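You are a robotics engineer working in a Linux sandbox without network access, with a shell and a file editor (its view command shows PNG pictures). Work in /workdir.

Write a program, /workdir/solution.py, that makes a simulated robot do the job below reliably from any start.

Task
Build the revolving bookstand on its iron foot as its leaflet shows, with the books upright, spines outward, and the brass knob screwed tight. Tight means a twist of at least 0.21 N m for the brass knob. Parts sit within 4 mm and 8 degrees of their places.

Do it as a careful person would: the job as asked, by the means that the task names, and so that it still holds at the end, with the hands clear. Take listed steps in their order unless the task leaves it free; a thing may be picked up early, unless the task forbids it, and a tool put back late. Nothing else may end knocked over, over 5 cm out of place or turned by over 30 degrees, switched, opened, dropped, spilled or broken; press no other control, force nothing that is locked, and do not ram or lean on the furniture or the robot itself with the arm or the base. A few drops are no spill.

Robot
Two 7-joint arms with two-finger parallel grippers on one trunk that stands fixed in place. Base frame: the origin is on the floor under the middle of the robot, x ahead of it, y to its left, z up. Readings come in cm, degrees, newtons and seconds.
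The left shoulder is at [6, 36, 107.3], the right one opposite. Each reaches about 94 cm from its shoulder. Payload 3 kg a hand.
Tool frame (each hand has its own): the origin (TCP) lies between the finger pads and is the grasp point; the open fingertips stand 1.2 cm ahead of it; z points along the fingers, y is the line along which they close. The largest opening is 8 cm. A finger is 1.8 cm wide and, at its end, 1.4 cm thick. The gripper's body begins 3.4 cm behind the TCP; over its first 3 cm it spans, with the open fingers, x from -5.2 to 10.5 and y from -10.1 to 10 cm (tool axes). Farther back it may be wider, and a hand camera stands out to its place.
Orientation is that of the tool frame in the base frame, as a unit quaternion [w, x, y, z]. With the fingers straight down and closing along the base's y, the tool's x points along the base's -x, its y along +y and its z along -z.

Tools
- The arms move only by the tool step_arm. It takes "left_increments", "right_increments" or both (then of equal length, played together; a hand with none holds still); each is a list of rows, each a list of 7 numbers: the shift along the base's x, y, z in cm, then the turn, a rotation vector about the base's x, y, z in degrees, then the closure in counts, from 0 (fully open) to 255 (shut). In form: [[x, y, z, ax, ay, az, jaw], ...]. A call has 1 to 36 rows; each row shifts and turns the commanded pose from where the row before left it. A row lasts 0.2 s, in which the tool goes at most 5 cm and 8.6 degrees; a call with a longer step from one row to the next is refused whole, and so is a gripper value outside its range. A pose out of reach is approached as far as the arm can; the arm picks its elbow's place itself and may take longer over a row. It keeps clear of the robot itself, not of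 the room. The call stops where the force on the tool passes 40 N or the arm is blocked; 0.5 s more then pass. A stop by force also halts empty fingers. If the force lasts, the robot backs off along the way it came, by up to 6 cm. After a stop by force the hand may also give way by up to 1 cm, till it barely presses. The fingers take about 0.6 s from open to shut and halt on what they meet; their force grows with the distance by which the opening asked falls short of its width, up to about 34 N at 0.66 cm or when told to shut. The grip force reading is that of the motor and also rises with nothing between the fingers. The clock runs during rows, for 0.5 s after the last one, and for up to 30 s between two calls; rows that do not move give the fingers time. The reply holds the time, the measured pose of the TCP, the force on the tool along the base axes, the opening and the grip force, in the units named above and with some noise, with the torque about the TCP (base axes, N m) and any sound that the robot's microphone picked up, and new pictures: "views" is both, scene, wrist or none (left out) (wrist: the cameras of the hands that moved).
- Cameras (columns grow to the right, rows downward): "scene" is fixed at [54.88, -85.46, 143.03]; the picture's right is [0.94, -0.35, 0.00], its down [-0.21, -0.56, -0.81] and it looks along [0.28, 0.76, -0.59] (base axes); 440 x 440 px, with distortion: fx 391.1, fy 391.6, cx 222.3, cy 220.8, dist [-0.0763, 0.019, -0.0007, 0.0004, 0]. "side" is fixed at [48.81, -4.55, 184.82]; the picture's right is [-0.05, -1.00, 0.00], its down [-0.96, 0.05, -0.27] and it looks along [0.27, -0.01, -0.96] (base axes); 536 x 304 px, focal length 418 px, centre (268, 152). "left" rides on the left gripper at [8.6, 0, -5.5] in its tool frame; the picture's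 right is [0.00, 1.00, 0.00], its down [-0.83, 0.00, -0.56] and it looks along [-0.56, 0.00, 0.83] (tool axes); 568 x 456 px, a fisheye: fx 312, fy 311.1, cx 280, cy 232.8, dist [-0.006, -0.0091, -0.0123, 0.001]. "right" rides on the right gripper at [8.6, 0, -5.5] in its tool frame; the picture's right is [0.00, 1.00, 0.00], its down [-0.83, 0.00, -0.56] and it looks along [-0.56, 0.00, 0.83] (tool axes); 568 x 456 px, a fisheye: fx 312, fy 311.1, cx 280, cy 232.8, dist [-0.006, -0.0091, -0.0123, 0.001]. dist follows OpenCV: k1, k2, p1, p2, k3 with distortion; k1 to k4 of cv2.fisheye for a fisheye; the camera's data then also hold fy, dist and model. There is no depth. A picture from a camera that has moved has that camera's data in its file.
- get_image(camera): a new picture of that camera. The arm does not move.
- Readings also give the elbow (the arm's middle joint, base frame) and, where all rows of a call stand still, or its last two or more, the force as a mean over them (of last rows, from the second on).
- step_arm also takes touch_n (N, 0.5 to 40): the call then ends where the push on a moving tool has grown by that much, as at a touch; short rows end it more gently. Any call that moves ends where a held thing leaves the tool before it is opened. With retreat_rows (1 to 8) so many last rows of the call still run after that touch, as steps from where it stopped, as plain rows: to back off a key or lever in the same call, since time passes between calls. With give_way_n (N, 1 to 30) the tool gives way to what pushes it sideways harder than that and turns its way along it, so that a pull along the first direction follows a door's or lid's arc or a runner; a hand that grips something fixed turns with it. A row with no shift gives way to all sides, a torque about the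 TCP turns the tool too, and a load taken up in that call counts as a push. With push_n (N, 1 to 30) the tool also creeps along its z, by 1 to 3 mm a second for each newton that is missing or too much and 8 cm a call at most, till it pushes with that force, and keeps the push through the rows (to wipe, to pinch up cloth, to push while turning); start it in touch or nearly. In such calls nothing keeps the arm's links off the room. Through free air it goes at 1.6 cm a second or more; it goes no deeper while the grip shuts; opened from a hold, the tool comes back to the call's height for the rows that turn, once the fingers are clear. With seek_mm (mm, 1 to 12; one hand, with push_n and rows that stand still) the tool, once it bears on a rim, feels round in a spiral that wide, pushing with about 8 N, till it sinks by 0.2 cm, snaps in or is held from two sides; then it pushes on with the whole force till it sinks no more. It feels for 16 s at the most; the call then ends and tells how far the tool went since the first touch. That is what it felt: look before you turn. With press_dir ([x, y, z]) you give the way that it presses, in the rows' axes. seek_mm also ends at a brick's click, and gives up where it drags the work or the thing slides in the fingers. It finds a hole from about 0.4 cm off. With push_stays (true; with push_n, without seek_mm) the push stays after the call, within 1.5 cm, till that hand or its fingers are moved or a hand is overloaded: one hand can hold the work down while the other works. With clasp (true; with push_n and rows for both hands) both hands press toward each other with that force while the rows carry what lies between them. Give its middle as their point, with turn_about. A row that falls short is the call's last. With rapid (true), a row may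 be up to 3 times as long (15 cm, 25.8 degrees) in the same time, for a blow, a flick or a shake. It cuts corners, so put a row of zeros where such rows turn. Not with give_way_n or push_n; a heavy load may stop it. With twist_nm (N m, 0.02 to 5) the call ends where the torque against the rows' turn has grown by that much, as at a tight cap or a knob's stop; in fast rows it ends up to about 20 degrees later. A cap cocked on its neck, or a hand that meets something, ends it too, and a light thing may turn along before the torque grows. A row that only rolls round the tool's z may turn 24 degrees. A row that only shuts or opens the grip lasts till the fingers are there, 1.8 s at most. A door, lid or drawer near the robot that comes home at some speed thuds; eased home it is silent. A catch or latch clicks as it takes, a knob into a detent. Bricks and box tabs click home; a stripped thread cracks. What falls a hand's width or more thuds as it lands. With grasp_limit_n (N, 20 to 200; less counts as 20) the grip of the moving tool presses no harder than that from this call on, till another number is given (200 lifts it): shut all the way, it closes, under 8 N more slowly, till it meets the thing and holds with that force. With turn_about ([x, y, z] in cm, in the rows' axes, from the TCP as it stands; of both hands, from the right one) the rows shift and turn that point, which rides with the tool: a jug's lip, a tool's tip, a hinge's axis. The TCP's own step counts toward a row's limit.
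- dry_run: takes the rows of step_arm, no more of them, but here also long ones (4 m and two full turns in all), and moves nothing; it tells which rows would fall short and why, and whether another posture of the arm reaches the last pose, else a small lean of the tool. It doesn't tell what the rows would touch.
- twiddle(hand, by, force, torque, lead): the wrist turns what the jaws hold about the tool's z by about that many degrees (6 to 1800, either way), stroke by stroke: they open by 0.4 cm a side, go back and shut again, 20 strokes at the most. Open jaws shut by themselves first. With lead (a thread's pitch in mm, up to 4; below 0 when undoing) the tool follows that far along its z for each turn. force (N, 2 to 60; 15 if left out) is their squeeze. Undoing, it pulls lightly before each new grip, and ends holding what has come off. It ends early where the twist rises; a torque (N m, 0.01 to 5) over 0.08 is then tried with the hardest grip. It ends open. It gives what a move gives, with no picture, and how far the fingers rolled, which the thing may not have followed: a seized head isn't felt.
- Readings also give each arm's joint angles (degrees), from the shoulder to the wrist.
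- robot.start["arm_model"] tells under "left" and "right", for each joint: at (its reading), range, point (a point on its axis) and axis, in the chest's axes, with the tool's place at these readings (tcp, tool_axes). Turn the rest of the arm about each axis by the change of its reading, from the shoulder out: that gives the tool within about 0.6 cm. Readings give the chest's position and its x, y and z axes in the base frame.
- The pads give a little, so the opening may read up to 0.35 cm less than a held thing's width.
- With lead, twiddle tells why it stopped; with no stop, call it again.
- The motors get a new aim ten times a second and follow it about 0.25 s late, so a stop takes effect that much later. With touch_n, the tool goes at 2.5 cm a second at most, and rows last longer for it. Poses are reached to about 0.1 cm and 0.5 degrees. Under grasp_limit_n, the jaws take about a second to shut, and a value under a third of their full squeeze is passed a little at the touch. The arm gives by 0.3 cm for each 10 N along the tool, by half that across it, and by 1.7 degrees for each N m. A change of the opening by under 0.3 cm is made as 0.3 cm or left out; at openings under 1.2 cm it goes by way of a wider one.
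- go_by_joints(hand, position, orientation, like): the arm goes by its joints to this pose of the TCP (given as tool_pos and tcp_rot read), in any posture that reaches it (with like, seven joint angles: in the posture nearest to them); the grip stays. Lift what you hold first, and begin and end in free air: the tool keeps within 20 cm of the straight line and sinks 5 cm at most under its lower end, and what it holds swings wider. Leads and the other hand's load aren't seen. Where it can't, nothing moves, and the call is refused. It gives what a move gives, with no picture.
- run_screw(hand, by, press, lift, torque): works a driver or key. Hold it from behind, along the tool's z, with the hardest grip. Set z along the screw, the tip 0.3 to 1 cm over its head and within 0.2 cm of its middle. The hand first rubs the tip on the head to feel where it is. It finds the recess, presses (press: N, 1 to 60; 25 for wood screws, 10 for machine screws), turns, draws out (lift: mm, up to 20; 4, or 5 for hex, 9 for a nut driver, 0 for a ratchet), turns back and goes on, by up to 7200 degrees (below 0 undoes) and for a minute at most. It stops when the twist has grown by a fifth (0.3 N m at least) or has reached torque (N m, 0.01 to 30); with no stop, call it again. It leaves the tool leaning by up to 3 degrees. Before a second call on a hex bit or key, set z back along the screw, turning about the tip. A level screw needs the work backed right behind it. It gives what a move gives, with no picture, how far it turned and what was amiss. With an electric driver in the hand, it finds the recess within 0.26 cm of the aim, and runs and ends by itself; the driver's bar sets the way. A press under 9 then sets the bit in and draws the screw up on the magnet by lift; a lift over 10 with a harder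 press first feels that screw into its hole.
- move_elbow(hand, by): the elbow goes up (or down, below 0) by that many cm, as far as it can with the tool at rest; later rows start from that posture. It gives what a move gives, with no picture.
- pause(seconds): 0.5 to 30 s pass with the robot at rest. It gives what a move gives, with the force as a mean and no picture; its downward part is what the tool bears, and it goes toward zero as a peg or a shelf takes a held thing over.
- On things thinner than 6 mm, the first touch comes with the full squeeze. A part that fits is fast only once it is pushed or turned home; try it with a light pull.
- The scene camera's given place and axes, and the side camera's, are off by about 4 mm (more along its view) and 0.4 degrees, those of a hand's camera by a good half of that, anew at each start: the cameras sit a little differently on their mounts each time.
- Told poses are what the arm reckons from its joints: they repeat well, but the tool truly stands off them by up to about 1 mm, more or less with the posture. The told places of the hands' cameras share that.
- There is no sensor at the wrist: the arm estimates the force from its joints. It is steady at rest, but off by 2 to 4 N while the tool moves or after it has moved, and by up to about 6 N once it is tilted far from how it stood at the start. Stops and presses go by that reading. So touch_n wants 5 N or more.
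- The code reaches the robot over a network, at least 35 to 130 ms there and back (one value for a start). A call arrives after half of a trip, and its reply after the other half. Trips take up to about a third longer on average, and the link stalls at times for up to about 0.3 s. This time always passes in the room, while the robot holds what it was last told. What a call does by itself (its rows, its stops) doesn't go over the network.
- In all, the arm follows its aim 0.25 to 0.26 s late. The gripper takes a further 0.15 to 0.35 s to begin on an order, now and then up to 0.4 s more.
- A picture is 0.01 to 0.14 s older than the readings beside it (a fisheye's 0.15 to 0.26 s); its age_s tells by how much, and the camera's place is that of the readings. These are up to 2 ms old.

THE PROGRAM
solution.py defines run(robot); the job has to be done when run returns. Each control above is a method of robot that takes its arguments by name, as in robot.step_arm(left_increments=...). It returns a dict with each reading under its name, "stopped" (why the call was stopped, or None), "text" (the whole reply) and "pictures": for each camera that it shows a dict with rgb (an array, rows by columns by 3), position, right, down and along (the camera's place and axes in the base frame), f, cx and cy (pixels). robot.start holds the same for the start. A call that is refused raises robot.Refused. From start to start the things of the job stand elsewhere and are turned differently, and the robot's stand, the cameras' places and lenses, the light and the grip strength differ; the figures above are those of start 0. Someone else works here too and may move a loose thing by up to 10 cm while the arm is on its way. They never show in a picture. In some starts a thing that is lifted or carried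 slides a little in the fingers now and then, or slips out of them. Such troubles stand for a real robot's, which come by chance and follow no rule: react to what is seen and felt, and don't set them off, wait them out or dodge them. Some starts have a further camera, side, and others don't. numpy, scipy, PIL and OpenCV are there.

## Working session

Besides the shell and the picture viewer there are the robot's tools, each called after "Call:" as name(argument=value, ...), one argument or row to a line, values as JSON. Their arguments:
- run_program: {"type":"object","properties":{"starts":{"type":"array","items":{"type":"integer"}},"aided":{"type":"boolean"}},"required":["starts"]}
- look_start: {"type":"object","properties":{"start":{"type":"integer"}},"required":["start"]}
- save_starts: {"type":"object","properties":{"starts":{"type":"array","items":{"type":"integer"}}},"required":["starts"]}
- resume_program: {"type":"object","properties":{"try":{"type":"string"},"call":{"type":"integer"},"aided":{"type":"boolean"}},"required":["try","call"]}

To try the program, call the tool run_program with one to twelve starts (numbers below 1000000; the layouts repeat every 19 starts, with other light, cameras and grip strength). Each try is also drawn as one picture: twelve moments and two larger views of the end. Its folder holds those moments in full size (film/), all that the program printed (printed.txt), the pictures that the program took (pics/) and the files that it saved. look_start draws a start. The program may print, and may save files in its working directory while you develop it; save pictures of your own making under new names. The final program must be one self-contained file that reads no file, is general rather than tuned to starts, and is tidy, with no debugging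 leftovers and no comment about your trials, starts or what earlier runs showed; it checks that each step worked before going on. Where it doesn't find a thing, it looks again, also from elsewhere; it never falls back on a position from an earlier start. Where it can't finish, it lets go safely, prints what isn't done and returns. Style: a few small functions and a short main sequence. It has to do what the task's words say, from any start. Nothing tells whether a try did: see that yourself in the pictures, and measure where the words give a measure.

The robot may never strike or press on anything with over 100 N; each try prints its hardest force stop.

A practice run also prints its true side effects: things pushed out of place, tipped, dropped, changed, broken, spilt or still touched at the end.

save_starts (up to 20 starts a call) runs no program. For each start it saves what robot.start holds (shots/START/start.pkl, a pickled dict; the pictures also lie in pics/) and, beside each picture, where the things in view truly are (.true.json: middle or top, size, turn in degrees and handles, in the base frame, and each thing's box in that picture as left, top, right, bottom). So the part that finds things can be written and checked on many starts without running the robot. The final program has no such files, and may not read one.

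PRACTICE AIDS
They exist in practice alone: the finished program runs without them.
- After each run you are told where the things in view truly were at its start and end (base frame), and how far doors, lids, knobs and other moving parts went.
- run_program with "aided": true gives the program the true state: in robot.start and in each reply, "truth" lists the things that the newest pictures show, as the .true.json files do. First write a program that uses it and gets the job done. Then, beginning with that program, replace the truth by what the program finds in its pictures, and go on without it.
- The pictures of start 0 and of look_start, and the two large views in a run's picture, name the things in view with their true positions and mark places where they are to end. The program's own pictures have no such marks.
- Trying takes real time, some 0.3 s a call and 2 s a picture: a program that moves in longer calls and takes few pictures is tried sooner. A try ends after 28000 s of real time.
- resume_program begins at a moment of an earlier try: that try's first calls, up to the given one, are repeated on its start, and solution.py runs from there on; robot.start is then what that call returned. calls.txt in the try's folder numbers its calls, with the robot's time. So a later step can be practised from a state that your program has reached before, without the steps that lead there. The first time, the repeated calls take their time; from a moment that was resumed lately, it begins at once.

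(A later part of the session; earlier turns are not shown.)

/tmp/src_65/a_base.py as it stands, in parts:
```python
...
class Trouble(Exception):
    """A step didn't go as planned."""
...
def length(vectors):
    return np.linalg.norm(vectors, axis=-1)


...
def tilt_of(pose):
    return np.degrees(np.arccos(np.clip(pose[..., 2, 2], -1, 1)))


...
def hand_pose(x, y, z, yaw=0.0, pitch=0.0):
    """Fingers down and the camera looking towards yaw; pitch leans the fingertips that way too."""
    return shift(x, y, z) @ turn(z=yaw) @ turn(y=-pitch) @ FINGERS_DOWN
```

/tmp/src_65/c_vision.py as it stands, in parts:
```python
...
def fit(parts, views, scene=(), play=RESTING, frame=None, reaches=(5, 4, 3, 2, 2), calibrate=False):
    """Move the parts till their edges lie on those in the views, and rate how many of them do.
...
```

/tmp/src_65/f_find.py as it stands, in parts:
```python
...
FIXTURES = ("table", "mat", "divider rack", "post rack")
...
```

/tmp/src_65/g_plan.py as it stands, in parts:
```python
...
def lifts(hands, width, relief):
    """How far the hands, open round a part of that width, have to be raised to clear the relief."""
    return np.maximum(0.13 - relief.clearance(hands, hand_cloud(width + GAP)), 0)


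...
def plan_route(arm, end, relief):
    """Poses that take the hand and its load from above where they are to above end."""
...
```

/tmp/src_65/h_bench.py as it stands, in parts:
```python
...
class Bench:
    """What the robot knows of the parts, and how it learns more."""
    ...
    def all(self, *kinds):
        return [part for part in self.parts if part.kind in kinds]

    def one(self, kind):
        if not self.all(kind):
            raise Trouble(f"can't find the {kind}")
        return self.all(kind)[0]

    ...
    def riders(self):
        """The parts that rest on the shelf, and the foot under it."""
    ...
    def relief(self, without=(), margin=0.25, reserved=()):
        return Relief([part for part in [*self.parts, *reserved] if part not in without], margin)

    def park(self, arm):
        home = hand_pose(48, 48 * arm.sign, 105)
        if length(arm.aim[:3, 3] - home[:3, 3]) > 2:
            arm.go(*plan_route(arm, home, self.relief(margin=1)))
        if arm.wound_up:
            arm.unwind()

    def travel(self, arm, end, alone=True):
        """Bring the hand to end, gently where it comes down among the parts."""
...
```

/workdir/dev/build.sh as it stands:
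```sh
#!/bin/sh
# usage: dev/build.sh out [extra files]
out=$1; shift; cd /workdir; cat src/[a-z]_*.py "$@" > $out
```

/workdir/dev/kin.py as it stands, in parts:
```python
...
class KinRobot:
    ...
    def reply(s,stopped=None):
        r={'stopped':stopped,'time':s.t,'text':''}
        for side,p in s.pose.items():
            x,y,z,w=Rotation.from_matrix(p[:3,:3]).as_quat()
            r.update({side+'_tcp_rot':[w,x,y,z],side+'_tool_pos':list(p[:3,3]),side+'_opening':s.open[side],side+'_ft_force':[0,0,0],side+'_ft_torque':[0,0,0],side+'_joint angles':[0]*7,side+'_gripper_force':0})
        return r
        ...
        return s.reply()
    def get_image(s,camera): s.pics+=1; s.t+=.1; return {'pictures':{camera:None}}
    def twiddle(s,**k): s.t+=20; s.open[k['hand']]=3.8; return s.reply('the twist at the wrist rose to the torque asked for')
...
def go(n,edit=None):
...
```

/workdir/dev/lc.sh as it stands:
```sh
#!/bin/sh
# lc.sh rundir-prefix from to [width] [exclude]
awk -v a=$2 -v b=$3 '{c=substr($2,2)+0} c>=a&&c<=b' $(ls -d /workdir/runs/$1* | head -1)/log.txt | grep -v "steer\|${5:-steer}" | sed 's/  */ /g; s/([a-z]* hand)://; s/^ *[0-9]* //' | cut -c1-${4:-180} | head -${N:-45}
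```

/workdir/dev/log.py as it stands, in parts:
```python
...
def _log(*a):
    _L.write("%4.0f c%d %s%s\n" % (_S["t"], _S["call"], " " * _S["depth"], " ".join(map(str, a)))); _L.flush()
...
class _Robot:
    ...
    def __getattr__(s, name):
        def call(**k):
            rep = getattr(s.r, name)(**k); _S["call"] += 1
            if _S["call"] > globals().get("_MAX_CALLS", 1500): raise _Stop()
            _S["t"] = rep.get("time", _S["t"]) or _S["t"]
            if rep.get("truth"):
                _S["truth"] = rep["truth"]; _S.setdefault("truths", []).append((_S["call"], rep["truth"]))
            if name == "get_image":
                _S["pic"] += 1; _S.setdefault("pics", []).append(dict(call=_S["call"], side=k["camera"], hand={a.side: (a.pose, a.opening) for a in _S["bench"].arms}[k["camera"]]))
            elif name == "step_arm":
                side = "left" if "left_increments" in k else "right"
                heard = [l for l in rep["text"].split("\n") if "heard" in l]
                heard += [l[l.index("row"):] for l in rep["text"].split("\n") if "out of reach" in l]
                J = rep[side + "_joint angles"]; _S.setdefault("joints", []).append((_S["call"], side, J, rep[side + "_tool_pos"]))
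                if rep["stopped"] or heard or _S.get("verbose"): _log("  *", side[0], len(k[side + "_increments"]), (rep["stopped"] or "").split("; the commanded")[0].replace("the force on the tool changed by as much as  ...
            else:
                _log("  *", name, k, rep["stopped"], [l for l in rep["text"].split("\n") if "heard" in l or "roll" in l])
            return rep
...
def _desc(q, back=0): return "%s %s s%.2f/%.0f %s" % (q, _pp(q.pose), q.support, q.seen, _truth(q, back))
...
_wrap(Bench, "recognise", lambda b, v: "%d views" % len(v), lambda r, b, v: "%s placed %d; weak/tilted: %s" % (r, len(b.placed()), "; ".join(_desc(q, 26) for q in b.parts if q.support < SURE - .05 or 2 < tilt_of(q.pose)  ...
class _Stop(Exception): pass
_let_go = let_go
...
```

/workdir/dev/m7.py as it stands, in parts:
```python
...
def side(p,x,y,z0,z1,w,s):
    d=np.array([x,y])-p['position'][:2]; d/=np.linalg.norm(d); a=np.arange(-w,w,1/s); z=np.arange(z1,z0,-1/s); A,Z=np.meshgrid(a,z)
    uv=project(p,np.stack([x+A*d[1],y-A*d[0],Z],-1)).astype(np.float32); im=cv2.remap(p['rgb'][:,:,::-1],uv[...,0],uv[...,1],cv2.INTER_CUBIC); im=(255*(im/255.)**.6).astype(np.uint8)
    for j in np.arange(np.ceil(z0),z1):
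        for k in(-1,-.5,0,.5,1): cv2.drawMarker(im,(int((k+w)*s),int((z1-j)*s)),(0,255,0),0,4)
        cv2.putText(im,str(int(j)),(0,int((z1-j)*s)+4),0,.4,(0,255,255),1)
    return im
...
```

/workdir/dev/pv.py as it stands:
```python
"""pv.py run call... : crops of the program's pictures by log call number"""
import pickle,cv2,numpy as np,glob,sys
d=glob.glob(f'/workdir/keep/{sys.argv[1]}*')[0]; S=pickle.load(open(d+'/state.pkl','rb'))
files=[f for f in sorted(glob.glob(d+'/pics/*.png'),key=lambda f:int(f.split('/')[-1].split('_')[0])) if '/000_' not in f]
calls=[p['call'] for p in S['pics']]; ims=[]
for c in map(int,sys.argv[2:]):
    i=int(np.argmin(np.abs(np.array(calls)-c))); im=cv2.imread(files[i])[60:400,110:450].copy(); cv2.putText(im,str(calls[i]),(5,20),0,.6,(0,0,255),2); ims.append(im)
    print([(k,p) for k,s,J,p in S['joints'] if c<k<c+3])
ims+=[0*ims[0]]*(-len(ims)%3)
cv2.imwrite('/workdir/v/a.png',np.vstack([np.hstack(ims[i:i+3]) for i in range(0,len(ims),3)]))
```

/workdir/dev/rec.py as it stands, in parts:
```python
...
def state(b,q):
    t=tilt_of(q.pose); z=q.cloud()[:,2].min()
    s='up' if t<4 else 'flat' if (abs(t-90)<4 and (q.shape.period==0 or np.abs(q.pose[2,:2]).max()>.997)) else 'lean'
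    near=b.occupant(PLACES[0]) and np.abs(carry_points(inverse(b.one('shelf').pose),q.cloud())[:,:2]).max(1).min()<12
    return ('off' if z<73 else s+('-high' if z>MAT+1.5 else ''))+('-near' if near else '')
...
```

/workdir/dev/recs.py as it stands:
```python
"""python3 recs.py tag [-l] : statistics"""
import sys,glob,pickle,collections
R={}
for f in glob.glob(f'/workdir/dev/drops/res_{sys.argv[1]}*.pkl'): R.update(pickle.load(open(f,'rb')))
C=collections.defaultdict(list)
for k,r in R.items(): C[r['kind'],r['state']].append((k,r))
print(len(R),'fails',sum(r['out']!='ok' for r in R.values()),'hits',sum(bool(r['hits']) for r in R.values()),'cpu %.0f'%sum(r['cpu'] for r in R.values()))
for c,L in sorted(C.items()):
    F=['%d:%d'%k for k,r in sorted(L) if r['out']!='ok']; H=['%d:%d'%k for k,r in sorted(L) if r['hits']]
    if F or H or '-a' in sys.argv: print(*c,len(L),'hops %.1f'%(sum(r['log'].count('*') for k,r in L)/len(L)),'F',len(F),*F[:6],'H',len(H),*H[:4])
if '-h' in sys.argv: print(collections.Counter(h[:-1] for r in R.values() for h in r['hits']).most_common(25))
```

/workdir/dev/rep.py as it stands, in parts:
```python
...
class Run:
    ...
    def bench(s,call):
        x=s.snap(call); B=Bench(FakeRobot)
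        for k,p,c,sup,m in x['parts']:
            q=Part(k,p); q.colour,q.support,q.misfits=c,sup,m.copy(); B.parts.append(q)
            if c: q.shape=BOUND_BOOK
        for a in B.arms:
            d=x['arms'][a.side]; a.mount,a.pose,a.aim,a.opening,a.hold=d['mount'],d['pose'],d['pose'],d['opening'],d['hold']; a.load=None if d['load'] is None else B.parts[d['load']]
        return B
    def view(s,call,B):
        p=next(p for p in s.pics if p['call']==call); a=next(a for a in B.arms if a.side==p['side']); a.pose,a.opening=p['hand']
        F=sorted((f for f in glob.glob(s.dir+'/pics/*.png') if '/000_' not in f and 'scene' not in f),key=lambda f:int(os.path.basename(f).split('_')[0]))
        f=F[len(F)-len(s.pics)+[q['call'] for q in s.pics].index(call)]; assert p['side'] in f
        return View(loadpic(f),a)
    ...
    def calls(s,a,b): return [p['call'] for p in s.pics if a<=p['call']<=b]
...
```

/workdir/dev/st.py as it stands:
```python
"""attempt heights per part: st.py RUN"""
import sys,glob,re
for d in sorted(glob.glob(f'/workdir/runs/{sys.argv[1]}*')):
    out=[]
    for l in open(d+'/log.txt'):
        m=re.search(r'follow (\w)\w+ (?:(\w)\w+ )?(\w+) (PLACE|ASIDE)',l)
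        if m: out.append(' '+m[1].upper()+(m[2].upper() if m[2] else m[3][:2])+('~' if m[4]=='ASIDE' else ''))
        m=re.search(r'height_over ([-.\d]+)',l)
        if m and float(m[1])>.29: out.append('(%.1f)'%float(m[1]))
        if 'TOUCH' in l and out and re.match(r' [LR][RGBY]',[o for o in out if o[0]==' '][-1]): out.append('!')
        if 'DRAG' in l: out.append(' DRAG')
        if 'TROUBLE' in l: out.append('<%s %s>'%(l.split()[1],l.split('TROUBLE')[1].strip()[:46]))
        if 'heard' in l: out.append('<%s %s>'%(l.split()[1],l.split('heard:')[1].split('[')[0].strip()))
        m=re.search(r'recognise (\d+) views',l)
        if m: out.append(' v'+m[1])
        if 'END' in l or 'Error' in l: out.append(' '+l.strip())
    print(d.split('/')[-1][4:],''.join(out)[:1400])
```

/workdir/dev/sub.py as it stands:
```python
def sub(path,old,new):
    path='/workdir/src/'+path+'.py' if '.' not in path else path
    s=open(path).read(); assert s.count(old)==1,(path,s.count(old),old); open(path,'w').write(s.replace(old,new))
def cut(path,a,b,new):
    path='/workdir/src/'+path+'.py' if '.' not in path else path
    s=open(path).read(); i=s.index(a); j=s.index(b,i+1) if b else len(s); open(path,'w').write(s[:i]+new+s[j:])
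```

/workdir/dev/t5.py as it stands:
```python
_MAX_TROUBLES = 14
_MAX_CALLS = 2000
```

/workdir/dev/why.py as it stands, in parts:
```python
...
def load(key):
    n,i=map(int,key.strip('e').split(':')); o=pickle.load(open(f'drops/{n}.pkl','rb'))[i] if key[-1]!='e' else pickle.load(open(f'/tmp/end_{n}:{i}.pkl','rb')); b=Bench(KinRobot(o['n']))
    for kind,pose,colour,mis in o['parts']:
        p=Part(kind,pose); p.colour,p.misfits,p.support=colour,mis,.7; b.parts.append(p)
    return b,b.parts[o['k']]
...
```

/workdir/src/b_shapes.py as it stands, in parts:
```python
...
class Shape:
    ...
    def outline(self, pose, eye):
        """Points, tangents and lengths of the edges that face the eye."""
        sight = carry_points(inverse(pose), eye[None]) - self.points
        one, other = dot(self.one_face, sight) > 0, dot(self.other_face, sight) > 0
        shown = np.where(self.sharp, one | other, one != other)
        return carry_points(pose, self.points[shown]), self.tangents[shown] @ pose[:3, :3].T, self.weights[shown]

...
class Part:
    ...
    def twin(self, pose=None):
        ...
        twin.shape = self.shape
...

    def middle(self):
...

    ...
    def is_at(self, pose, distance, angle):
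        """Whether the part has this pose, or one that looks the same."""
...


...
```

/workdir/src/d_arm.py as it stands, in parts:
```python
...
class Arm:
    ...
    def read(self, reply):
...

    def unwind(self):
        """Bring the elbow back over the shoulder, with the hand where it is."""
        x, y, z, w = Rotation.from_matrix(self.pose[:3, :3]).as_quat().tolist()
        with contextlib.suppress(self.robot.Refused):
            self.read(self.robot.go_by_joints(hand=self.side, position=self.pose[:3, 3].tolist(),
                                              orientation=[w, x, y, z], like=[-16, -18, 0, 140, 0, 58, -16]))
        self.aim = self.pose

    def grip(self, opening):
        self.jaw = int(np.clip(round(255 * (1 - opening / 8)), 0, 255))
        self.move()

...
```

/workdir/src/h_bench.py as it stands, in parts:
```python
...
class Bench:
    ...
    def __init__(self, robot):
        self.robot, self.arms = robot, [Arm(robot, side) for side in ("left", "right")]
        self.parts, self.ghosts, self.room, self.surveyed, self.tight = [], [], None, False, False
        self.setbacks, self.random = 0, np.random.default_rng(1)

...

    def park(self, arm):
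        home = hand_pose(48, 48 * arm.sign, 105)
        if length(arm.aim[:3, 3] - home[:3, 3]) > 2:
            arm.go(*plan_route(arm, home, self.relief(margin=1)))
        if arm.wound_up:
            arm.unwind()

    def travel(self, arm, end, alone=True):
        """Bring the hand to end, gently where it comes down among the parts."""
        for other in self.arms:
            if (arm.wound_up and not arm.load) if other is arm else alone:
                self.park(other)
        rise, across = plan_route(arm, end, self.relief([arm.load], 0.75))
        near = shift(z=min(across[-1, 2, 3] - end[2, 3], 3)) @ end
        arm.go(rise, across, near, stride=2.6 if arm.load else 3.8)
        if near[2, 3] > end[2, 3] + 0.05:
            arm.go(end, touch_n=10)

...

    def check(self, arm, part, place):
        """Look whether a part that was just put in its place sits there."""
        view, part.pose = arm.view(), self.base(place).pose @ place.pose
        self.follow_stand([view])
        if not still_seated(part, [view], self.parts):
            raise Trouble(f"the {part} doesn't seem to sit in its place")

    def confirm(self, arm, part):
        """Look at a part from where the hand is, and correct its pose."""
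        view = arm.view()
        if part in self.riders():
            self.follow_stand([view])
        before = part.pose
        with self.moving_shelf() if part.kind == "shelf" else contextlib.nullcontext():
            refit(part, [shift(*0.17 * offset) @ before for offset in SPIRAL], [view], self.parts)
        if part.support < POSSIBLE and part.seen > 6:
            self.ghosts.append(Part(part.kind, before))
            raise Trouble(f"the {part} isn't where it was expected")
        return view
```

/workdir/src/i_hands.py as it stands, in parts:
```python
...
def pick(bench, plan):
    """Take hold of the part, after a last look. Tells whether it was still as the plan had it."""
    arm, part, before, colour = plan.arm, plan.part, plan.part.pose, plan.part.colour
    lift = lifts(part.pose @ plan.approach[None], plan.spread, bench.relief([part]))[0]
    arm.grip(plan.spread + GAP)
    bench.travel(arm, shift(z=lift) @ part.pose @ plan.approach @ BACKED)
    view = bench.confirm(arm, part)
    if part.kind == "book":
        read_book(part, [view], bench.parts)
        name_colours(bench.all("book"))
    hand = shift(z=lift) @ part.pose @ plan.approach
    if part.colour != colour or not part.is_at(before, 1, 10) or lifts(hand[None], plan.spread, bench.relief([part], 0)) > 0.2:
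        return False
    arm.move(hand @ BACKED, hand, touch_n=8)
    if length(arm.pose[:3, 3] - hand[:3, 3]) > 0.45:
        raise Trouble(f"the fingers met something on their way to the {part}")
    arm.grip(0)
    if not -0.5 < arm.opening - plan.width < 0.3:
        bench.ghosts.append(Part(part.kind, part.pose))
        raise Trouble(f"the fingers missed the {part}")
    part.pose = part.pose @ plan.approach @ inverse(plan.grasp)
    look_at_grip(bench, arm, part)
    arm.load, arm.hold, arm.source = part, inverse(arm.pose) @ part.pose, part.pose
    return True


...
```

```bash
cd /workdir/dev && python3 - <<'E'
import pickle,os
S=pickle.load(open('/workdir/keep/066_start113/state.pkl','rb'))
x=[s for s in S['snaps'] if s['call']==283][0]
k=[i for i,p in enumerate(x['parts']) if p[0]=='divider' and abs(p[1][2,2])<.5][0]
R=[dict(n=56,k=k,parts=[(a,b,c,e) for a,b,c,d,e in x['parts']],held=x['parts'][k][1])]; pickle.dump(R,open('drops/real.pkl','wb'))
E
export OMP_NUM_THREADS=1; timeout 500 python3 rec.py -v x 0:0 2>&1 | tail -20 | cut -c1-220; python3 recs.py d | cut -c1-200; python3 recs.py e | cut -c1-200
```

```text
Ldiv:aside(15) cost 31.2 [71.56 27.1  76.62] -> [61.13 24.9  75.29] t=0
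Ldiv:aside(60) cost 11.9 [61.13 24.9  75.29] -> [63.5 27.5 74.9] t=23
Ldiv:ok cost -10.5 [63.5 27.5 74.9] -> [70.54  2.28 77.3 ] t=49
0:0 divider lean ok *Ldiv:aside(15) *Ldiv:aside(60) *Ldiv:ok 4s
570 fails 41 hits 49 cpu 2511
book flat 26 hops 2.8 F 1 53:0 H 7 38:2 51:29 55:8 55:11
book flat-near 30 hops 2.9 F 2 44:20 46:29 H 8 39:21 43:3 47:7 48:22
book lean 4 hops 2.2 F 0 H 1 55:3
book lean-near 15 hops 3.1 F 0 H 2 39:15 47:10
book off 6 hops 0.0 F 6 39:0 39:24 41:10 42:24 47:13 51:13 H 0
book up-near 74 hops 1.3 F 0 H 2 45:24 47:1
divider flat 12 hops 3.1 F 1 42:6 H 1 49:17
divider flat-high-near 3 hops 3.0 F 0 H 1 53:27
divider flat-near 10 hops 3.1 F 2 41:4 42:18 H 4 38:23 38:28 39:10 42:18
divider lean 8 hops 4.6 F 1 42:13 H 1 51:1
divider lean-near 17 hops 3.2 F 3 39:3 48:1 55:0 H 7 41:22 41:27 43:6 45:6
divider off 1 hops 0.0 F 1 48:10 H 0
divider up-high-near 18 hops 0.9 F 2 49:23 51:9 H 0
knob up-near 3 hops 1.0 F 1 50:9 H 0
post flat 28 hops 1.9 F 2 43:0 55:17 H 2 50:21 56:22
post flat-high-near 2 hops 3.0 F 0 H 2 43:17 47:2
post flat-near 28 hops 1.5 F 10 38:16 43:16 44:0 45:13 45:18 46:6 H 8 38:14 38:26 43:28 45:18
post lean 10 hops 1.3 F 1 46:7 H 0
post lean-near 10 hops 2.2 F 1 45:0 H 1 51:0
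post off 2 hops 0.0 F 2 40:6 42:11 H 0
post off-near 2 hops 0.0 F 2 46:11 52:22 H 0
shelf up-high 4 hops 1.0 F 0 H 2 44:13 45:2
top lean-near 16 hops 2.8 F 1 40:27 H 0
top off 1 hops 0.0 F 1 50:15 H 0
top off-near 1 hops 0.0 F 1 47:4 H 0
315 fails 22 hits 11 cpu 5989
book flat-near 11 hops 2.6 F 1 44:20 H 1 40:0
book off 4 hops 0.0 F 4 39:0 39:24 41:10 42:24 H 0
divider flat 9 hops 3.2 F 0 H 1 43:12
divider flat-near 8 hops 2.4 F 2 41:4 42:18 H 0
divider lean-near 10 hops 2.4 F 3 39:3 39:13 41:22 H 1 43:6
divider off 1 hops 0.0 F 1 48:10 H 0
post flat 16 hops 1.8 F 0 H 1 45:28
post flat-high-near 2 hops 2.0 F 0 H 2 43:17 47:2
post flat-near 19 hops 1.7 F 5 38:16 43:16 44:0 46:6 49:22 H 3 38:14 38:26 46:21
post lean-near 8 hops 1.9 F 1 40:1 H 0
post off 2 hops 0.0 F 2 40:6 42:11 H 0
post off-near 1 hops 0.0 F 1 46:11 H 0
shelf up-high 3 hops 1.0 F 0 H 2 44:13 45:2
top lean-near 4 hops 6.0 F 1 40:27 H 0
top off-near 1 hops 0.0 F 1 47:4 H 0
```

```bash
cd /workdir && grep -c "was blocked" runs/0[3-6]*/log.txt | grep -v ":0"; grep -h "out of reach\|at its end\|stretched" runs/05[4-9]*/log.txt runs/06[0-5]*/log.txt runs/066_start11[2456]/log.txt | grep -v "!!\|TROUBLE" | cut -c1-190 | head; cd dev; N=14 sh lc.sh 066_start112 520 600 200 "TROUBLE\|let_go"
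```

```text
runs/034_start80/log.txt:4
runs/051_start82/log.txt:2
runs/056_start96/log.txt:9
runs/066_start113/log.txt:12
2909 c1244    * r 33  row 30 (row 30: joint 2, 5 at its end (1 is at the shoulder); short by 0.7 cm and 3.0 degrees) [57.82, -23.46, 77.74] F [-2.4, -1.7, -2.7] o 1.21
 631 c312    * l 3  row 2 (row 2: the arm is stretched; short by 1.8 cm and 0.0 degrees) [73.21, -4.57, 98.32] F [2.7, -2.8, -0.9] o 2.03
2015 c954    * r 36  row 24 (row 24: joint 7 at its end (1 is at the shoulder); short by 1.1 cm and 7.0 degrees) [65.36, -21.01, 82.99] F [-3.5, 0.0, -2.9] o 3.0
2018 c956    * r 3  row 1 (row 1: joint 7 at its end (1 is at the shoulder); short by 0.5 cm and 0.0 degrees) [65.27, -21.02, 83.95] F [-0.5, -0.4, -3.5] o 3.0
 819 c306    * l 4  row 2 (row 2: the arm is stretched; short by 1.1 cm and 0.0 degrees) [82.39, 11.68, 95.72] F [0.3, 1.6, -1.1] o 0.0
c522 -> check green book [69.19 -3.23 78.30 y-43.0 t0.0] s0.71/58 
c522 follow left yellow book ASIDE cost 19.6 [59.56 -4.65 74.90 y-100.1 t0.0] -> [71.25 -15.00 74.90 y-150.0 t0.0]
c522 pick w3.0 s3.0 g[1.7 0. 6.5]
c527 -> confirm yellow book [59.63 -4.65 74.90 y-100.0 t0.0] s0.82/29 
c530 -> pick True o3.00 [59.38 -6.33 81.42 y-99.8 t30.1]
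c532 -> look_at_load s0.69/28 dhold [0.04 0.03 0. 0.03 0.11 0.09]
c534 set_down 
c535 -> look_at_load s0.67/28 dhold [ 0.07 0.03 0.01 0.08 0.33 -0.1 ]
c536 * l 2 row 2  TOUCH [69.91, -15.9, 82.86] F [-1.0, -0.4, 0.8] o 3.0
c537 * l 7 row 4  TOUCH [69.9, -15.9, 82.86] F [-1.3, -0.5, 0.8] o 3.0
c540 -> confirm yellow book [71.25 -15.47 74.90 y-148.9 t0.0] s0.32/29 
c540 follow right yellow book PLACE cost -16.1 [83.84 -35.89 74.90 y-95.1 t0.0] -> [63.68 -1.11 78.30 y-133.0 t0.0]
c540 pick w3.0 s3.0 g[2.45 0. 7. ]
c546 -> confirm yellow book [83.77 -35.89 74.90 y-94.1 t0.0] s0.74/58 
```

```bash
cd /workdir && grep -h "was blocked" runs/034_start80/log.txt runs/051_start82/log.txt runs/056_start96/log.txt | grep -v "!!\|TROUBLE" | cut -c1-170; cd dev; N=16 sh lc.sh 066_start112 566 616 200 "TROUBLE\|let_go"; python3 pv.py 066_start112 532 535 540 572 574 >/dev/null; python3 - <<'E'
import pickle
S=pickle.load(open('/workdir/keep/066_start112/state.pkl','rb'))
print([(c,J) for c,s,J,p in S['joints'] if 533<=c<=537])
E
```

```text
1356 c686   * l 28 row 28 (left hand): the arm was blocked (forearm on something outside) [48.7, 47.64, 105.14] F [0.1, 0.8, 0.4] o 7.96
1372 c696   * l 29 row 16 (left hand): the arm was blocked (forearm on something outside) [59.18, 24.79, 102.43] F [0.2, 2.1, -0.3] o 7.96
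 682 c308     * l 4 row 3 (left hand): the arm was blocked [85.81, 27.19, 78.56] F [1.4, 3.4, 1.5] o 6.89
 826 c372     * l 5 row 4 (left hand): the arm was blocked (forearm on something outside) [86.01, 26.8, 79.69] F [-0.3, 4.7, 1.3] o 6.89
1151 c429     * l 4 row 4 (left hand): the arm was blocked [62.99, 33.31, 83.05] F [-2.0, -0.7, 0.4] o 6.78
1153 c430    * l 8 row 8 (left hand): the arm was blocked (forearm on something outside) [62.9, 33.32, 83.31] F [-1.9, 0.1, 0.7] o 6.78
1154 c431    * l 4 row 2 (left hand): the arm was blocked (forearm on something outside) [62.88, 33.3, 83.44] F [-1.6, -0.2, 0.7] o 6.78
1156 c432    * l 6 row 2 (left hand): the arm was blocked [62.78, 33.15, 83.62] F [-1.7, 0.3, 0.4] o 6.78
1157 c433   * l 21 row 2 (left hand): the arm was blocked [62.73, 33.0, 83.9] F [0.1, 0.0, 2.0] o 6.78
1161 c435    * l 4 row 2 (left hand): the arm was blocked (forearm on something outside) [62.64, 33.19, 84.36] F [-1.6, 0.4, 1.8] o 6.78
c569 -> check yellow book [64.98 0.42 78.30 y-132.9 t0.0] s0.90/58 
c569 follow right yellow book PLACE cost -7.7 [71.25 -15.47 74.90 y-148.9 t0.0] -> [61.27 1.14 78.30 y-132.9 t0.0]
c569 pick w3.0 s3.0 g[2.45 0. 7. ]
c573 -> confirm yellow book [71.36 -15.01 74.90 y-148.4 t0.0] s0.29/58 
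c575 !! pick the fingers missed the yellow book
c605 recognise 12 views
c605 -> recognise True placed 16; weak/tilted: 
c605 follow right yellow book ASIDE cost 7.8 [72.28 -13.46 74.90 y-165.6 t0.0] -> [63.25 -11.50 74.90 y-60.0 t0.0]
c605 pick w5.5 s5.5 g[0. 0. 6.5]
c609 -> confirm yellow book [72.28 -13.41 74.90 y-165.6 t0.0] s0.73/50 
c612 -> pick True o5.46 [72.31 -13.48 82.03 y-75.4 t0.2]
c614 -> look_at_load s0.59/50 dhold [-0.04 -0.04 0. 0.36 -0.39 0.09]
c616 set_down 
[(533, [35.0, 71.7, 23.1, 44.9, -59.7, 67.1, -82.3]), (534, [35.1, 71.8, 23.0, 44.9, -59.7, 67.0, -82.3]), (536, [35.2, 73.1, 22.9, 43.6, -59.3, 66.5, -82.5]), (537, [35.3, 73.1, 22.8, 43.6, -59.1, 66.5, -82.6])]
```

View /workdir/v/a.png

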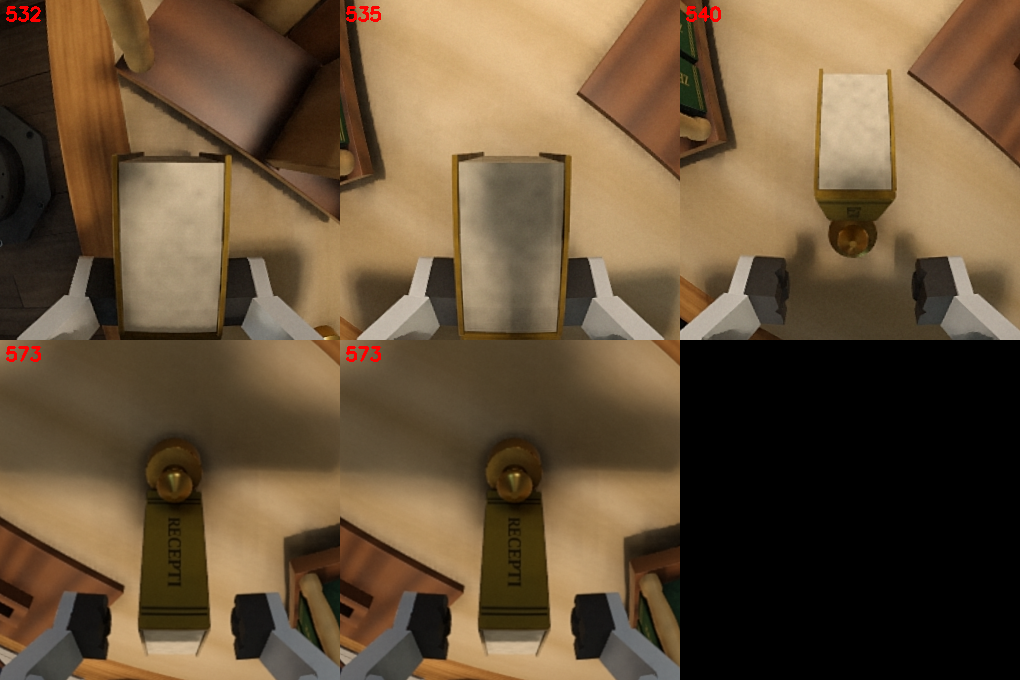

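```bash
cd /workdir/dev && cat > mv.py <<'E'
import pickle,glob,numpy as np,re
for d in sorted(glob.glob('/workdir/keep/0[56]*')):
    try: S=pickle.load(open(d+'/state.pkl','rb'))
    except Exception: continue
    log=open(d+'/log.txt').read(); sn=S['snaps']; out=[]
    for a,b in zip(sn,sn[1:]):
        if b['tag']=='recognise' and a['tag']!='recognise':
            slip=[m[1] for m in re.findall(r'c(\d+) TROUBLE the (?:\w+ )?(\w+) slipped',log) if a['call']<=int(m[0])<=b['call']]
            for k,p,c,*_ in a['parts']:
                q=[x[1] for x in b['parts'] if x[0]==k and x[2]==c]
                if q and k not in slip and k not in('table','mat') and p[2,2]>.85 and p[2,3]<75.6:
                    n=min(q,key=lambda x:np.linalg.norm(x[:2,3]-p[:2,3]))
                    if np.linalg.norm(n[:2,3]-p[:2,3])>1.5 and abs(n[2,2])>.8: out.append('c%d %s %s>%s'%(b['call'],k,p[:2,3].round(0),n[:2,3].round(0)))
    if out: print(d[-12:],'; '.join(out)[:200])
E
python3 mv.py; ls -d ../keep/0[56]* | wc -l
```

```text
/055_start95 c112 shelf [81. 15.]>[83.  9.]
065_start107 c117 shelf [80. 19.]>[77. 15.]
065_start109 c117 shelf [81. 15.]>[82. 12.]
066_start112 c605 book [ 71. -15.]>[ 72. -13.]; c605 knob [ 64. -15.]>[ 68. -17.]
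49
```

```bash
cd /workdir/dev && cat rep.py | cut -c1-250
```

```text
"""replay helpers: R=Run('023'); R.view(call); R.bench(call)"""
from off import *
class Run:
    def __init__(s,name):
        s.dir=(sorted(glob.glob(f'/workdir/keep/{name}*'))+sorted(glob.glob(f'/workdir/runs/{name}*')))[0]; d=pickle.load(open(s.dir+'/state.pkl','rb')); s.snaps,s.pics,s.truths=d['snaps'],d['pics'],d.get('truths')
    def snap(s,call): return [x for x in s.snaps if x['call']<=call][-1]
    def bench(s,call):
        x=s.snap(call); B=Bench(FakeRobot)
        for k,p,c,sup,m in x['parts']:
            q=Part(k,p); q.colour,q.support,q.misfits=c,sup,m.copy(); B.parts.append(q)
            if c: q.shape=BOUND_BOOK
        for a in B.arms:
            d=x['arms'][a.side]; a.mount,a.pose,a.aim,a.opening,a.hold=d['mount'],d['pose'],d['pose'],d['opening'],d['hold']; a.load=None if d['load'] is None else B.parts[d['load']]
        return B
    def view(s,call,B):
        p=next(p for p in s.pics if p['call']==call); a=next(a for a in B.arms if a.side==p['side']); a.pose,a.opening=p['hand']
        F=sorted((f for f in glob.glob(s.dir+'/pics/*.png') if '/000_' not in f and 'scene' not in f),key=lambda f:int(os.path.basename(f).split('_')[0]))
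        f=F[len(F)-len(s.pics)+[q['call'] for q in s.pics].index(call)]; assert p['side'] in f
        return View(loadpic(f),a)
    def offset(s): return 0
    def calls(s,a,b): return [p['call'] for p in s.pics if a<=p['call']<=b]
def tile(ims,cols):
    ims=[i for i in ims if i is not None]; h=max(i.shape[0] for i in ims); w=max(i.shape[1] for i in ims)
    ims=[np.pad(i,((0,h-i.shape[0]),(0,w-i.shape[1]),(0,0))) for i in ims]+[np.zeros((h,w,3),np.uint8)]*(-len(ims)%cols)
    return np.vstack([np.hstack(ims[i:i+cols]) for i in range(0,len(ims),cols)])
if __name__=='__main__':
    R=Run(sys.argv[1]); ims=[]; kinds=sys.argv[2].split(',')
    for c in map(int,sys.argv[3:]):
        B=R.bench(c); v=R.view(c,B); parts=[q for q in B.parts if q.kind in kinds or ('load' in kinds and q is v.arm.load) or ('all' in kinds and q.kind not in('table','mat'))]
        im=overlay(v,parts,B.parts,568,whole=True) if 'zoom' not in kinds else overlay(v,parts,B.parts,500)
        if im is not None: cv2.putText(im,str(c),(5,20),0,.7,(0,255,255),2); ims.append(im)
    cv2.imwrite('/workdir/v/a.png',tile(ims,2 if len(ims)<5 else 3))
```

```bash
cd /workdir/dev && cat > wt.py <<'E'
from rep import *
R=Run('066_start112')
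for c in R.calls(28,540):
    try: B=R.bench(c)
    except IndexError: continue
    v=R.view(c,B); k=B.one('knob'); k2=k.twin(R.bench(606).one('knob').pose); o=[q for q in B.parts if q is not k]
    fit([k],[v],o); fit([k2],[v],o)
    if max(k.seen,k2.seen)>8: print('c%d%s %.2f/%.2f'%(c,v.arm.side[0],k.support,k2.support),end='; ')
print(R.bench(100).one('knob').pose[:3,3],R.bench(606).one('knob').pose[:3,3])
E
python3 wt.py; grep "follow" ../runs/066_start112/log.txt | cut -c1-125 | head -7
```

```text
c50r 0.72/0.06; c53r 0.76/0.03; c55r 0.74/0.06; c58r 0.67/0.01; c63r 0.02/0.58; c67r 0.14/0.55; c70r 0.11/0.48; c72r 0.14/0.60; c75r 0.01/0.69; c80r 0.04/0.66; c87l 0.06/0.76; c90l 0.08/0.75; c92l 0.08/0.74; c109r 0.00/0.52; c112r 0.02/0.13; c114r 0.01/0.24; c155l 0.02/0.68; c157l 0.02/0.66; c163l 0.02/0.61; c166l 0.02/0.59; c178l 0.06/0.78; c180l 0.05/0.75; c186l 0.06/0.75; c189l 0.05/0.75; c201l 0.08/0.79; c203l 0.09/0.78; c207l 0.09/0.84; c210l 0.10/0.75; c235l 0.15/0.67; c248r 0.29/0.00; c259r 0.21/0.00; c271r 0.06/0.80; c273r 0.05/0.77; c279r 0.06/0.80; c282r 0.03/0.75; c295r 0.08/0.67; c297r 0.04/0.69; c301r 0.05/0.69; c304r 0.05/0.65; c316r 0.01/0.65; c318r 0.02/0.63; c323r 0.01/0.66; c326r 0.01/0.64; c345l 0.26/0.92; c352l 0.00/0.70; c372l 0.24/0.00; c388l 0.07/0.74; c395l 0.18/0.72; c402l 0.00/0.44; c404l 0.00/0.49; c415l 0.00/0.48; c438l 0.00/0.37; c480r 0.08/0.51; c488r 0.06/0.71; c495r 0.08/0.56; c499r 0.02/0.77; c502r 0.03/0.83; c504r 0.02/0.82; c506r 0.04/0.48; c515r 0.01/0.65; c522r 0.03/0.57; c540l 0.07/0.59; [ 63.54 -15.11  74.9 ] [ 68.2  -17.07  74.9 ]
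  50 c28 follow left red book ASIDE cost 2.8 [64.31 13.39 74.90 y-179.7 t0.0] -> [66.75 29.25 74.90 y120.0 t0.0]
 103 c44 follow right green book ASIDE cost 3.5 [65.90 3.04 74.90 y-159.3 t0.0] -> [61.00 -19.25 74.90 y150.0 t0.0]
 139 c63 follow right foot ASIDE cost 0.2 [78.47 -6.48 74.90 y135.0 t0.0] -> [68.50 3.00 74.90 y-27.0 t0.0]
 170 c80 follow left shelf PLACE cost -7.0 [81.77 15.03 74.87 y-177.5 t0.1] -> [68.83 3.00 76.90 y48.0 t0.0]
 224 c104 follow right blue book ASIDE cost 9.6 [71.32 -19.62 74.90 y-146.0 t0.0] -> [72.25 19.50 74.90 y120.0 t0.0]
 264 c123 follow right red book ASIDE cost 17.3 [63.99 -44.04 74.90 y28.7 t0.0] -> [78.25 13.25 74.90 y-150.0 t0.0]
 303 c142 follow left divider PLACE cost -13.8 [82.71 29.51 75.10 y90.4 t0.0] -> [66.65 -1.13 77.30 y48.1 t0.0]
```

```bash
cd /workdir/dev && N=16 sh lc.sh 066_start112 44 64 170; python3 - <<'E'
import pickle
S=pickle.load(open('/workdir/keep/066_start112/state.pkl','rb'))
print([(c,p) for c,s,J,p in S['joints'] if 54<=c<=64])
E
python3 rep.py 066_start112 knob 58 63
```

```text
c44 -> confirm red book [66.83 29.15 74.90 y119.9 t0.0] s0.82/58 
c44 follow right green book ASIDE cost 3.5 [65.90 3.04 74.90 y-159.3 t0.0] -> [61.00 -19.25 74.90 y150.0 t0.0]
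c44 pick w3.0 s3.0 g[2.45 0. 7. ]
c50 -> confirm green book [65.93 2.97 74.90 y-159.4 t0.0] s0.85/61 
c53 -> pick True o3.00 [63.59 2.09 81.92 y-159.3 t0.2]
c55 -> look_at_load s0.77/60 dhold [ 0.01 0.01 0.01 -0.05 -0.13 0.05]
c57 set_down 
c58 -> look_at_load s0.77/60 dhold [-0. 0.02 0. -0.28 -0.08 -0.32]
c63 -> confirm green book [61.01 -19.30 74.90 y150.0 t0.0] s0.78/61 
c63 follow right foot ASIDE cost 0.2 [78.47 -6.48 74.90 y135.0 t0.0] -> [68.50 3.00 74.90 y-27.0 t0.0]
c63 pick w1.2 s1.2 g[0. 0. 3.7]
[(54, [63.61, 2.07, 84.0]), (56, [58.78, -17.92, 87.05]), (57, [58.74, -17.91, 84.03]), (59, [58.77, -17.93, 82.32]), (60, [58.79, -17.96, 81.93]), (61, [58.79, -17.95, 81.85]), (62, [58.74, -17.92, 85.35]), (64, [58.75, -17.91, 85.34])]
```

View /workdir/v/a.png

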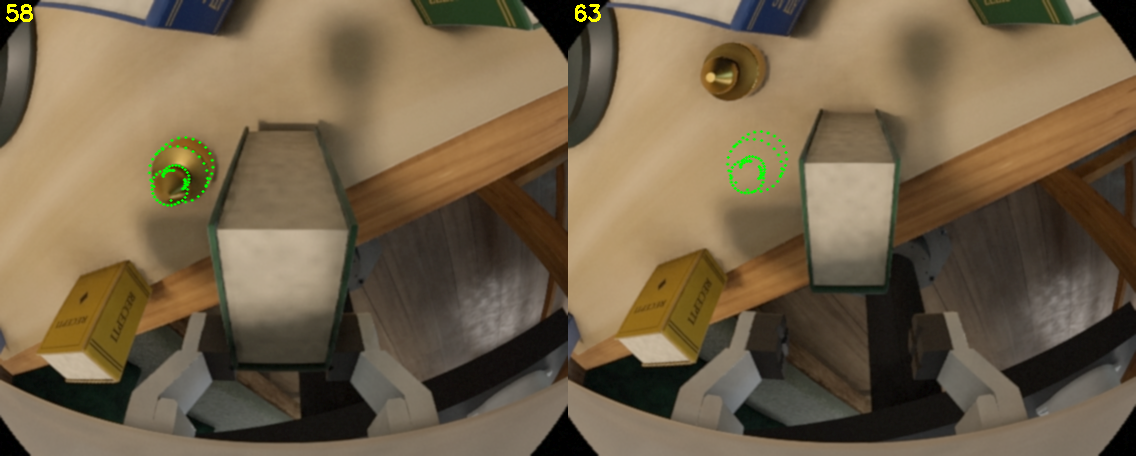

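```bash
cd /workdir/dev && cat > wt.py <<'E'
from rep import *
out=[]; t0=time.process_time(); n=0
for name in sys.argv[2:]:
    R=Run(name); pc={p['call'] for p in R.pics}
    for x in R.snaps:
        c=x['call']
        if x['tag'] in('confirm','check') and c in pc:
            B=R.bench(c); v=R.view(c,B); riders=B.riders(); n+=1
            for q in B.parts:
                if q.kind not in FIXTURES and q not in riders:
                    k=q.twin(); fit([k],[v],[o for o in B.parts if o is not q])
                    if k.seen>3: out.append((name[-3:],c,q.kind,length(q.middle()-v.eye),k.seen,k.seen/q.shape.outline(q.pose,v.eye)[2].sum(),k.support,q.support,tilt_of(q.pose)))
print(n,time.process_time()-t0); pickle.dump(out,open(f'/tmp/wt{sys.argv[1]}.pkl','wb'))
E
export OMP_NUM_THREADS=1; python3 wt.py 0 065_start107 065_start108 065_start109 065_start110 065_start111 058_start100 058_start101 & python3 wt.py 1 066_start112 066_start114 066_start115 066_start116 058_start106 058_start99 058_start103; wait; python3 - <<'E'
import pickle,numpy as np
O=pickle.load(open('/tmp/wt0.pkl','rb'))+pickle.load(open('/tmp/wt1.pkl','rb'))
for kind in sorted({o[2] for o in O}):
    for dmax,f in((28,.4),(35,.4),(35,.6)):
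        L=[o for o in O if o[2]==kind and o[3]<dmax and o[5]>f and not(o[0]=='112' and kind=='knob')]; s=np.array([o[6] for o in L])
        if len(s): print(kind,dmax,f,len(s),np.percentile(s,[1,5,50]).round(2),[(o[0],o[1],round(float(o[6]),2)) for o in sorted(L,key=lambda o:o[6])[:5] if o[6]<.25])
print([(o[1],round(float(o[3])),round(float(o[5]),1),round(float(o[6]),2)) for o in O if o[0]=='112' and o[2]=='knob'][:12])
E
```

```text
428 40.948895062000005
444 44.441949225
book 28 0.4 1352 [0.36 0.55 0.74] [('112', 569, 0.13), ('112', 562, 0.14), ('108', 210, 0.2)]
book 35 0.4 1684 [0.43 0.57 0.74] [('112', 569, 0.13), ('112', 562, 0.14), ('108', 210, 0.2)]
book 35 0.6 1426 [0.44 0.58 0.74] [('112', 569, 0.13), ('112', 562, 0.14), ('108', 210, 0.2)]
divider 28 0.4 231 [0.52 0.66 0.78] []
divider 35 0.4 254 [0.53 0.64 0.78] []
divider 35 0.6 214 [0.58 0.66 0.79] []
foot 28 0.4 79 [0.56 0.58 0.7 ] []
foot 35 0.4 91 [0.56 0.59 0.71] []
foot 35 0.6 80 [0.56 0.58 0.7 ] []
knob 28 0.4 163 [0.43 0.5  0.62] []
knob 35 0.4 238 [0.4  0.51 0.64] []
knob 35 0.6 214 [0.48 0.51 0.64] []
post 28 0.4 169 [0.4  0.48 0.62] [('115', 251, 0.14)]
post 35 0.4 182 [0.39 0.47 0.62] [('115', 251, 0.14)]
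post 35 0.6 159 [0.42 0.49 0.62] [('115', 251, 0.14)]
shelf 28 0.4 163 [0.55 0.58 0.74] []
shelf 35 0.4 177 [0.54 0.58 0.74] [('109', 83, 0.09)]
shelf 35 0.6 57 [0.41 0.72 0.77] [('109', 83, 0.09)]
top 28 0.4 114 [0.5  0.59 0.73] []
top 35 0.4 187 [0.55 0.6  0.75] []
top 35 0.6 118 [0.5  0.59 0.76] []
[(50, 26, 0.9, 0.72), (63, 16, 0.9, 0.02), (67, 24, 0.9, 0.14), (80, 25, 0.9, 0.04), (87, 44, 0.9, 0.06), (109, 18, 0.9, 0.0), (166, 21, 0.3, 0.02), (189, 26, 0.9, 0.05), (210, 32, 0.9, 0.1), (235, 36, 0.4, 0.15), (259, 39, 0.9, 0.21), (282, 29, 0.9, 0.03)]
```

```bash
cd /workdir/dev && python3 - <<'E'
from sub import *
sub('h_bench','self.parts, self.ghosts, self.room, self.surveyed, self.tight = [], [], None, False, False\n','self.parts, self.ghosts, self.missed = [], [], []\n        self.room, self.surveyed, self.tight = None, False, False\n')
sub('h_bench','''    def check(self, arm, part, place):''','''    def glance_round(self, view):
        """Call for a new survey if a loose part in plain view has left its spot."""
        skipped = self.all(*FIXTURES) + self.riders() + self.missed
        for part in self.parts:
            if part not in skipped and length(part.middle() - view.eye) < 35:
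                found = part.twin()
                fit([found], [view], [other for other in self.parts if other is not part])
                if found.support < 0.2 and found.seen > 0.5 * part.shape.outline(part.pose, view.eye)[2].sum():
                    self.missed.append(part)
                    self.surveyed = False

    def check(self, arm, part, place):''')
sub('h_bench','''            raise Trouble(f"the {part} doesn't seem to sit in its place")
''','''            raise Trouble(f"the {part} doesn't seem to sit in its place")
        self.glance_round(view)
''')
sub('h_bench','''            raise Trouble(f"the {part} isn't where it was expected")
''','''            raise Trouble(f"the {part} isn't where it was expected")
        self.glance_round(view)
''')
sub('i_hands','''    if part.colour != colour or not part.is_at(before, 1, 10) or lifts(hand[None], plan.spread, bench.relief([part], 0)) > 0.2:
''','''    as_planned = bench.surveyed and part.colour == colour and part.is_at(before, 1, 10)
    if not as_planned or lifts(hand[None], plan.spread, bench.relief([part], 0)) > 0.2:
''')
sub('i_hands','Tells whether it was still as the plan had it.','Tells whether all was still as the plan had it.')
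cut('h_bench','    def park(self, arm):','    def travel(','''    def park(self, arm):
        home = hand_pose(48, 48 * arm.sign, 105)
        if length(arm.aim[:3, 3] - home[:3, 3]) > 2:
            arm.go(*plan_route(arm, hand_pose(62, 42 * arm.sign, 102, 0, -15), self.relief(margin=1)))
            arm.fold(home)

''')
cut('d_arm','    def unwind(self):','    def grip(','''    def fold(self, pose):
        """Go to a pose near the shoulder by the joints, which brings the elbow back over the shoulder."""
        x, y, z, w = Rotation.from_matrix(pose[:3, :3]).as_quat().tolist()
        try:
            self.read(self.robot.go_by_joints(hand=self.side, position=pose[:3, 3].tolist(),
                                              orientation=[w, x, y, z], like=[-16, -18, 0, 140, 0, 58, -16]))
            self.aim = self.pose
        except self.robot.Refused:
            self.go(pose)

''')
sub('kin.py',"    def get_image(s,camera)","    def go_by_joints(s,hand,position,orientation,like): s.pose[hand]=hand_pose(*position); return s.reply()\n    def get_image(s,camera)")
sub('log.py','_log("  *", name, k, rep["stopped"]','(name == "go_by_joints" and not rep["stopped"] and not _S.setdefault("joints", []).append((_S["call"], k["hand"], rep[k["hand"] + "_joint angles"], rep[k["hand"] + "_tool_pos"]))) or _log("  *", name, k, rep["stopped"]')
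sub('log.py','class _Stop(Exception): pass','''_glance = Bench.glance_round
def _gl(b, v):
    n = len(b.missed); _glance(b, v)
    for q in b.missed[n:]: _log("MISSED", _desc(q))
Bench.glance_round = _gl
class _Stop(Exception): pass''')
sub('st.py',"        if 'DRAG' in l:","        if 'MISSED' in l: out.append('<%s missed %s>'%(l.split()[1],l.split('MISSED')[1].split('[')[0].strip()))\n        if 'DRAG' in l:")
E
grep -n "wound_up\|unwind" ../src/*.py; python3 - <<'E'
import pickle
S=pickle.load(open('/workdir/keep/066_start113/state.pkl','rb'))
print([(c,s[0],J) for c,s,J,p in S['joints'] if c<4 or 14<c<17])
E
grep -A1 go_by_joints ../runs/066_start113/calls.txt | head -4; grep -B1 go_by_joints ../runs/066_start113/calls.txt | head -2 | cut -c1-80
```

```text
../src/d_arm.py:26:        self.wound_up = abs(reply[self.side + "_joint angles"][2]) > 45
../src/h_bench.py:142:            if (arm.wound_up and not arm.load) if other is arm else alone:
[(1, 'l', [-5.2, -17.8, -10.4, 140.9, -3.7, 56.6, -13.1]), (2, 'r', [-8.4, -17.9, -7.3, 141.1, -2.6, 56.7, -13.9]), (3, 'l', [7.8, 16.7, 3.7, 104.6, 2.1, 73.6, 10.6]), (15, 'l', [-17.5, -17.9, 1.5, 141.0, 0.9, 56.8, -16.7]), (16, 'r', [-1.1, 17.8, 0.1, 103.0, -0.4, 74.0, -0.8])]
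262 590.3 s go_by_joints
263 594.6 s step_arm
--
294 658.8 s go_by_joints
261 587.7 s step_arm
262 590.3 s go_by_joints
```

```bash
cd /workdir/dev && python3 res.py 066_start113 283 t5.py
```

```text
state of check 283
```

Call:
resume_program(
  try="066_start113",
  call=282,
)

```text
start 113: the program ran to its end; ended at 1841 s after 538 calls; force stops 0; side effects: none; picture: runs/067_start113/film.png
truly, at the start (base frame, cm): iron foot middle [76.8, -3.5, 77.4], turned -170.0 degrees; turning shelf middle [81.0, 15.0, 81.6], turned -88.0 degrees; divider panel middle [73.5, 29.5, 79.8], turned -90.0 degrees; divider panel middle [77.8, 29.5, 79.8], turned -90.0 degrees; divider panel middle [82.1, 29.5, 79.8], turned -90.0 degrees; divider panel middle [86.4, 29.5, 79.8], turned -90.0 degrees; corner post middle [73.5, -42.0, 80.1], turned -90.0 degrees; corner post middle [77.8, -42.0, 80.1], turned -90.0 degrees; corner post middle [82.1, -42.0, 80.1], turned -90.0 degrees; corner post middle [86.4, -42.0, 80.1], turned -90.0 degrees; red miniature book middle [59.5, 15.5, 78.7], turned 145.0 degrees; red miniature book middle [62.6, -32.7, 78.7], turned 84.0 degrees; blue miniature book middle [63.5, -20.5, 78.7], turned -90.0 degrees; blue miniature book middle [59.3, 7.4, 78.7], turned -10.0 degrees; yellow miniature book middle [58.3, -4.4, 78.7], turned 161.0 degrees; yellow miniature book middle [64.0, -40.7, 78.7], turned -63.0 degrees
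truly, at the end (base frame, cm): iron foot middle [69.0, -2.1, 77.4], turned 39.0 degrees; turning shelf middle [69.0, -2.1, 83.6], turned -124.0 degrees; divider panel middle [70.6, 2.3, 82.0], turned -124.0 degrees; divider panel middle [73.3, -3.6, 82.0], turned -34.0 degrees; divider panel middle [67.4, -6.4, 82.0], turned -124.0 degrees; divider panel middle [64.7, -0.5, 82.0], turned 146.0 degrees; corner post middle [70.8, -11.2, 82.1], turned -111.0 degrees; corner post middle [59.9, -3.8, 82.1], turned -111.0 degrees; corner post middle [67.2, 7.1, 82.1], turned 108.0 degrees; corner post middle [78.1, -0.3, 82.1], turned -36.0 degrees; red miniature book middle [72.4, 1.0, 82.1], turned 147.0 degrees; red miniature book middle [75.0, -0.8, 82.1], turned 147.0 degrees; blue miniature book middle [67.6, 4.0, 82.1], turned -124.0 degrees; blue miniature book middle [65.9, 1.3, 82.1], turned -124.0 degrees; yellow miniature book middle [63.1, -3.4, 82.1], turned -34.0 degrees; yellow miniature book middle [65.7, -5.1, 82.1], turned -31.0 degrees
the green book doesn't seem to sit in its place
Done.
```

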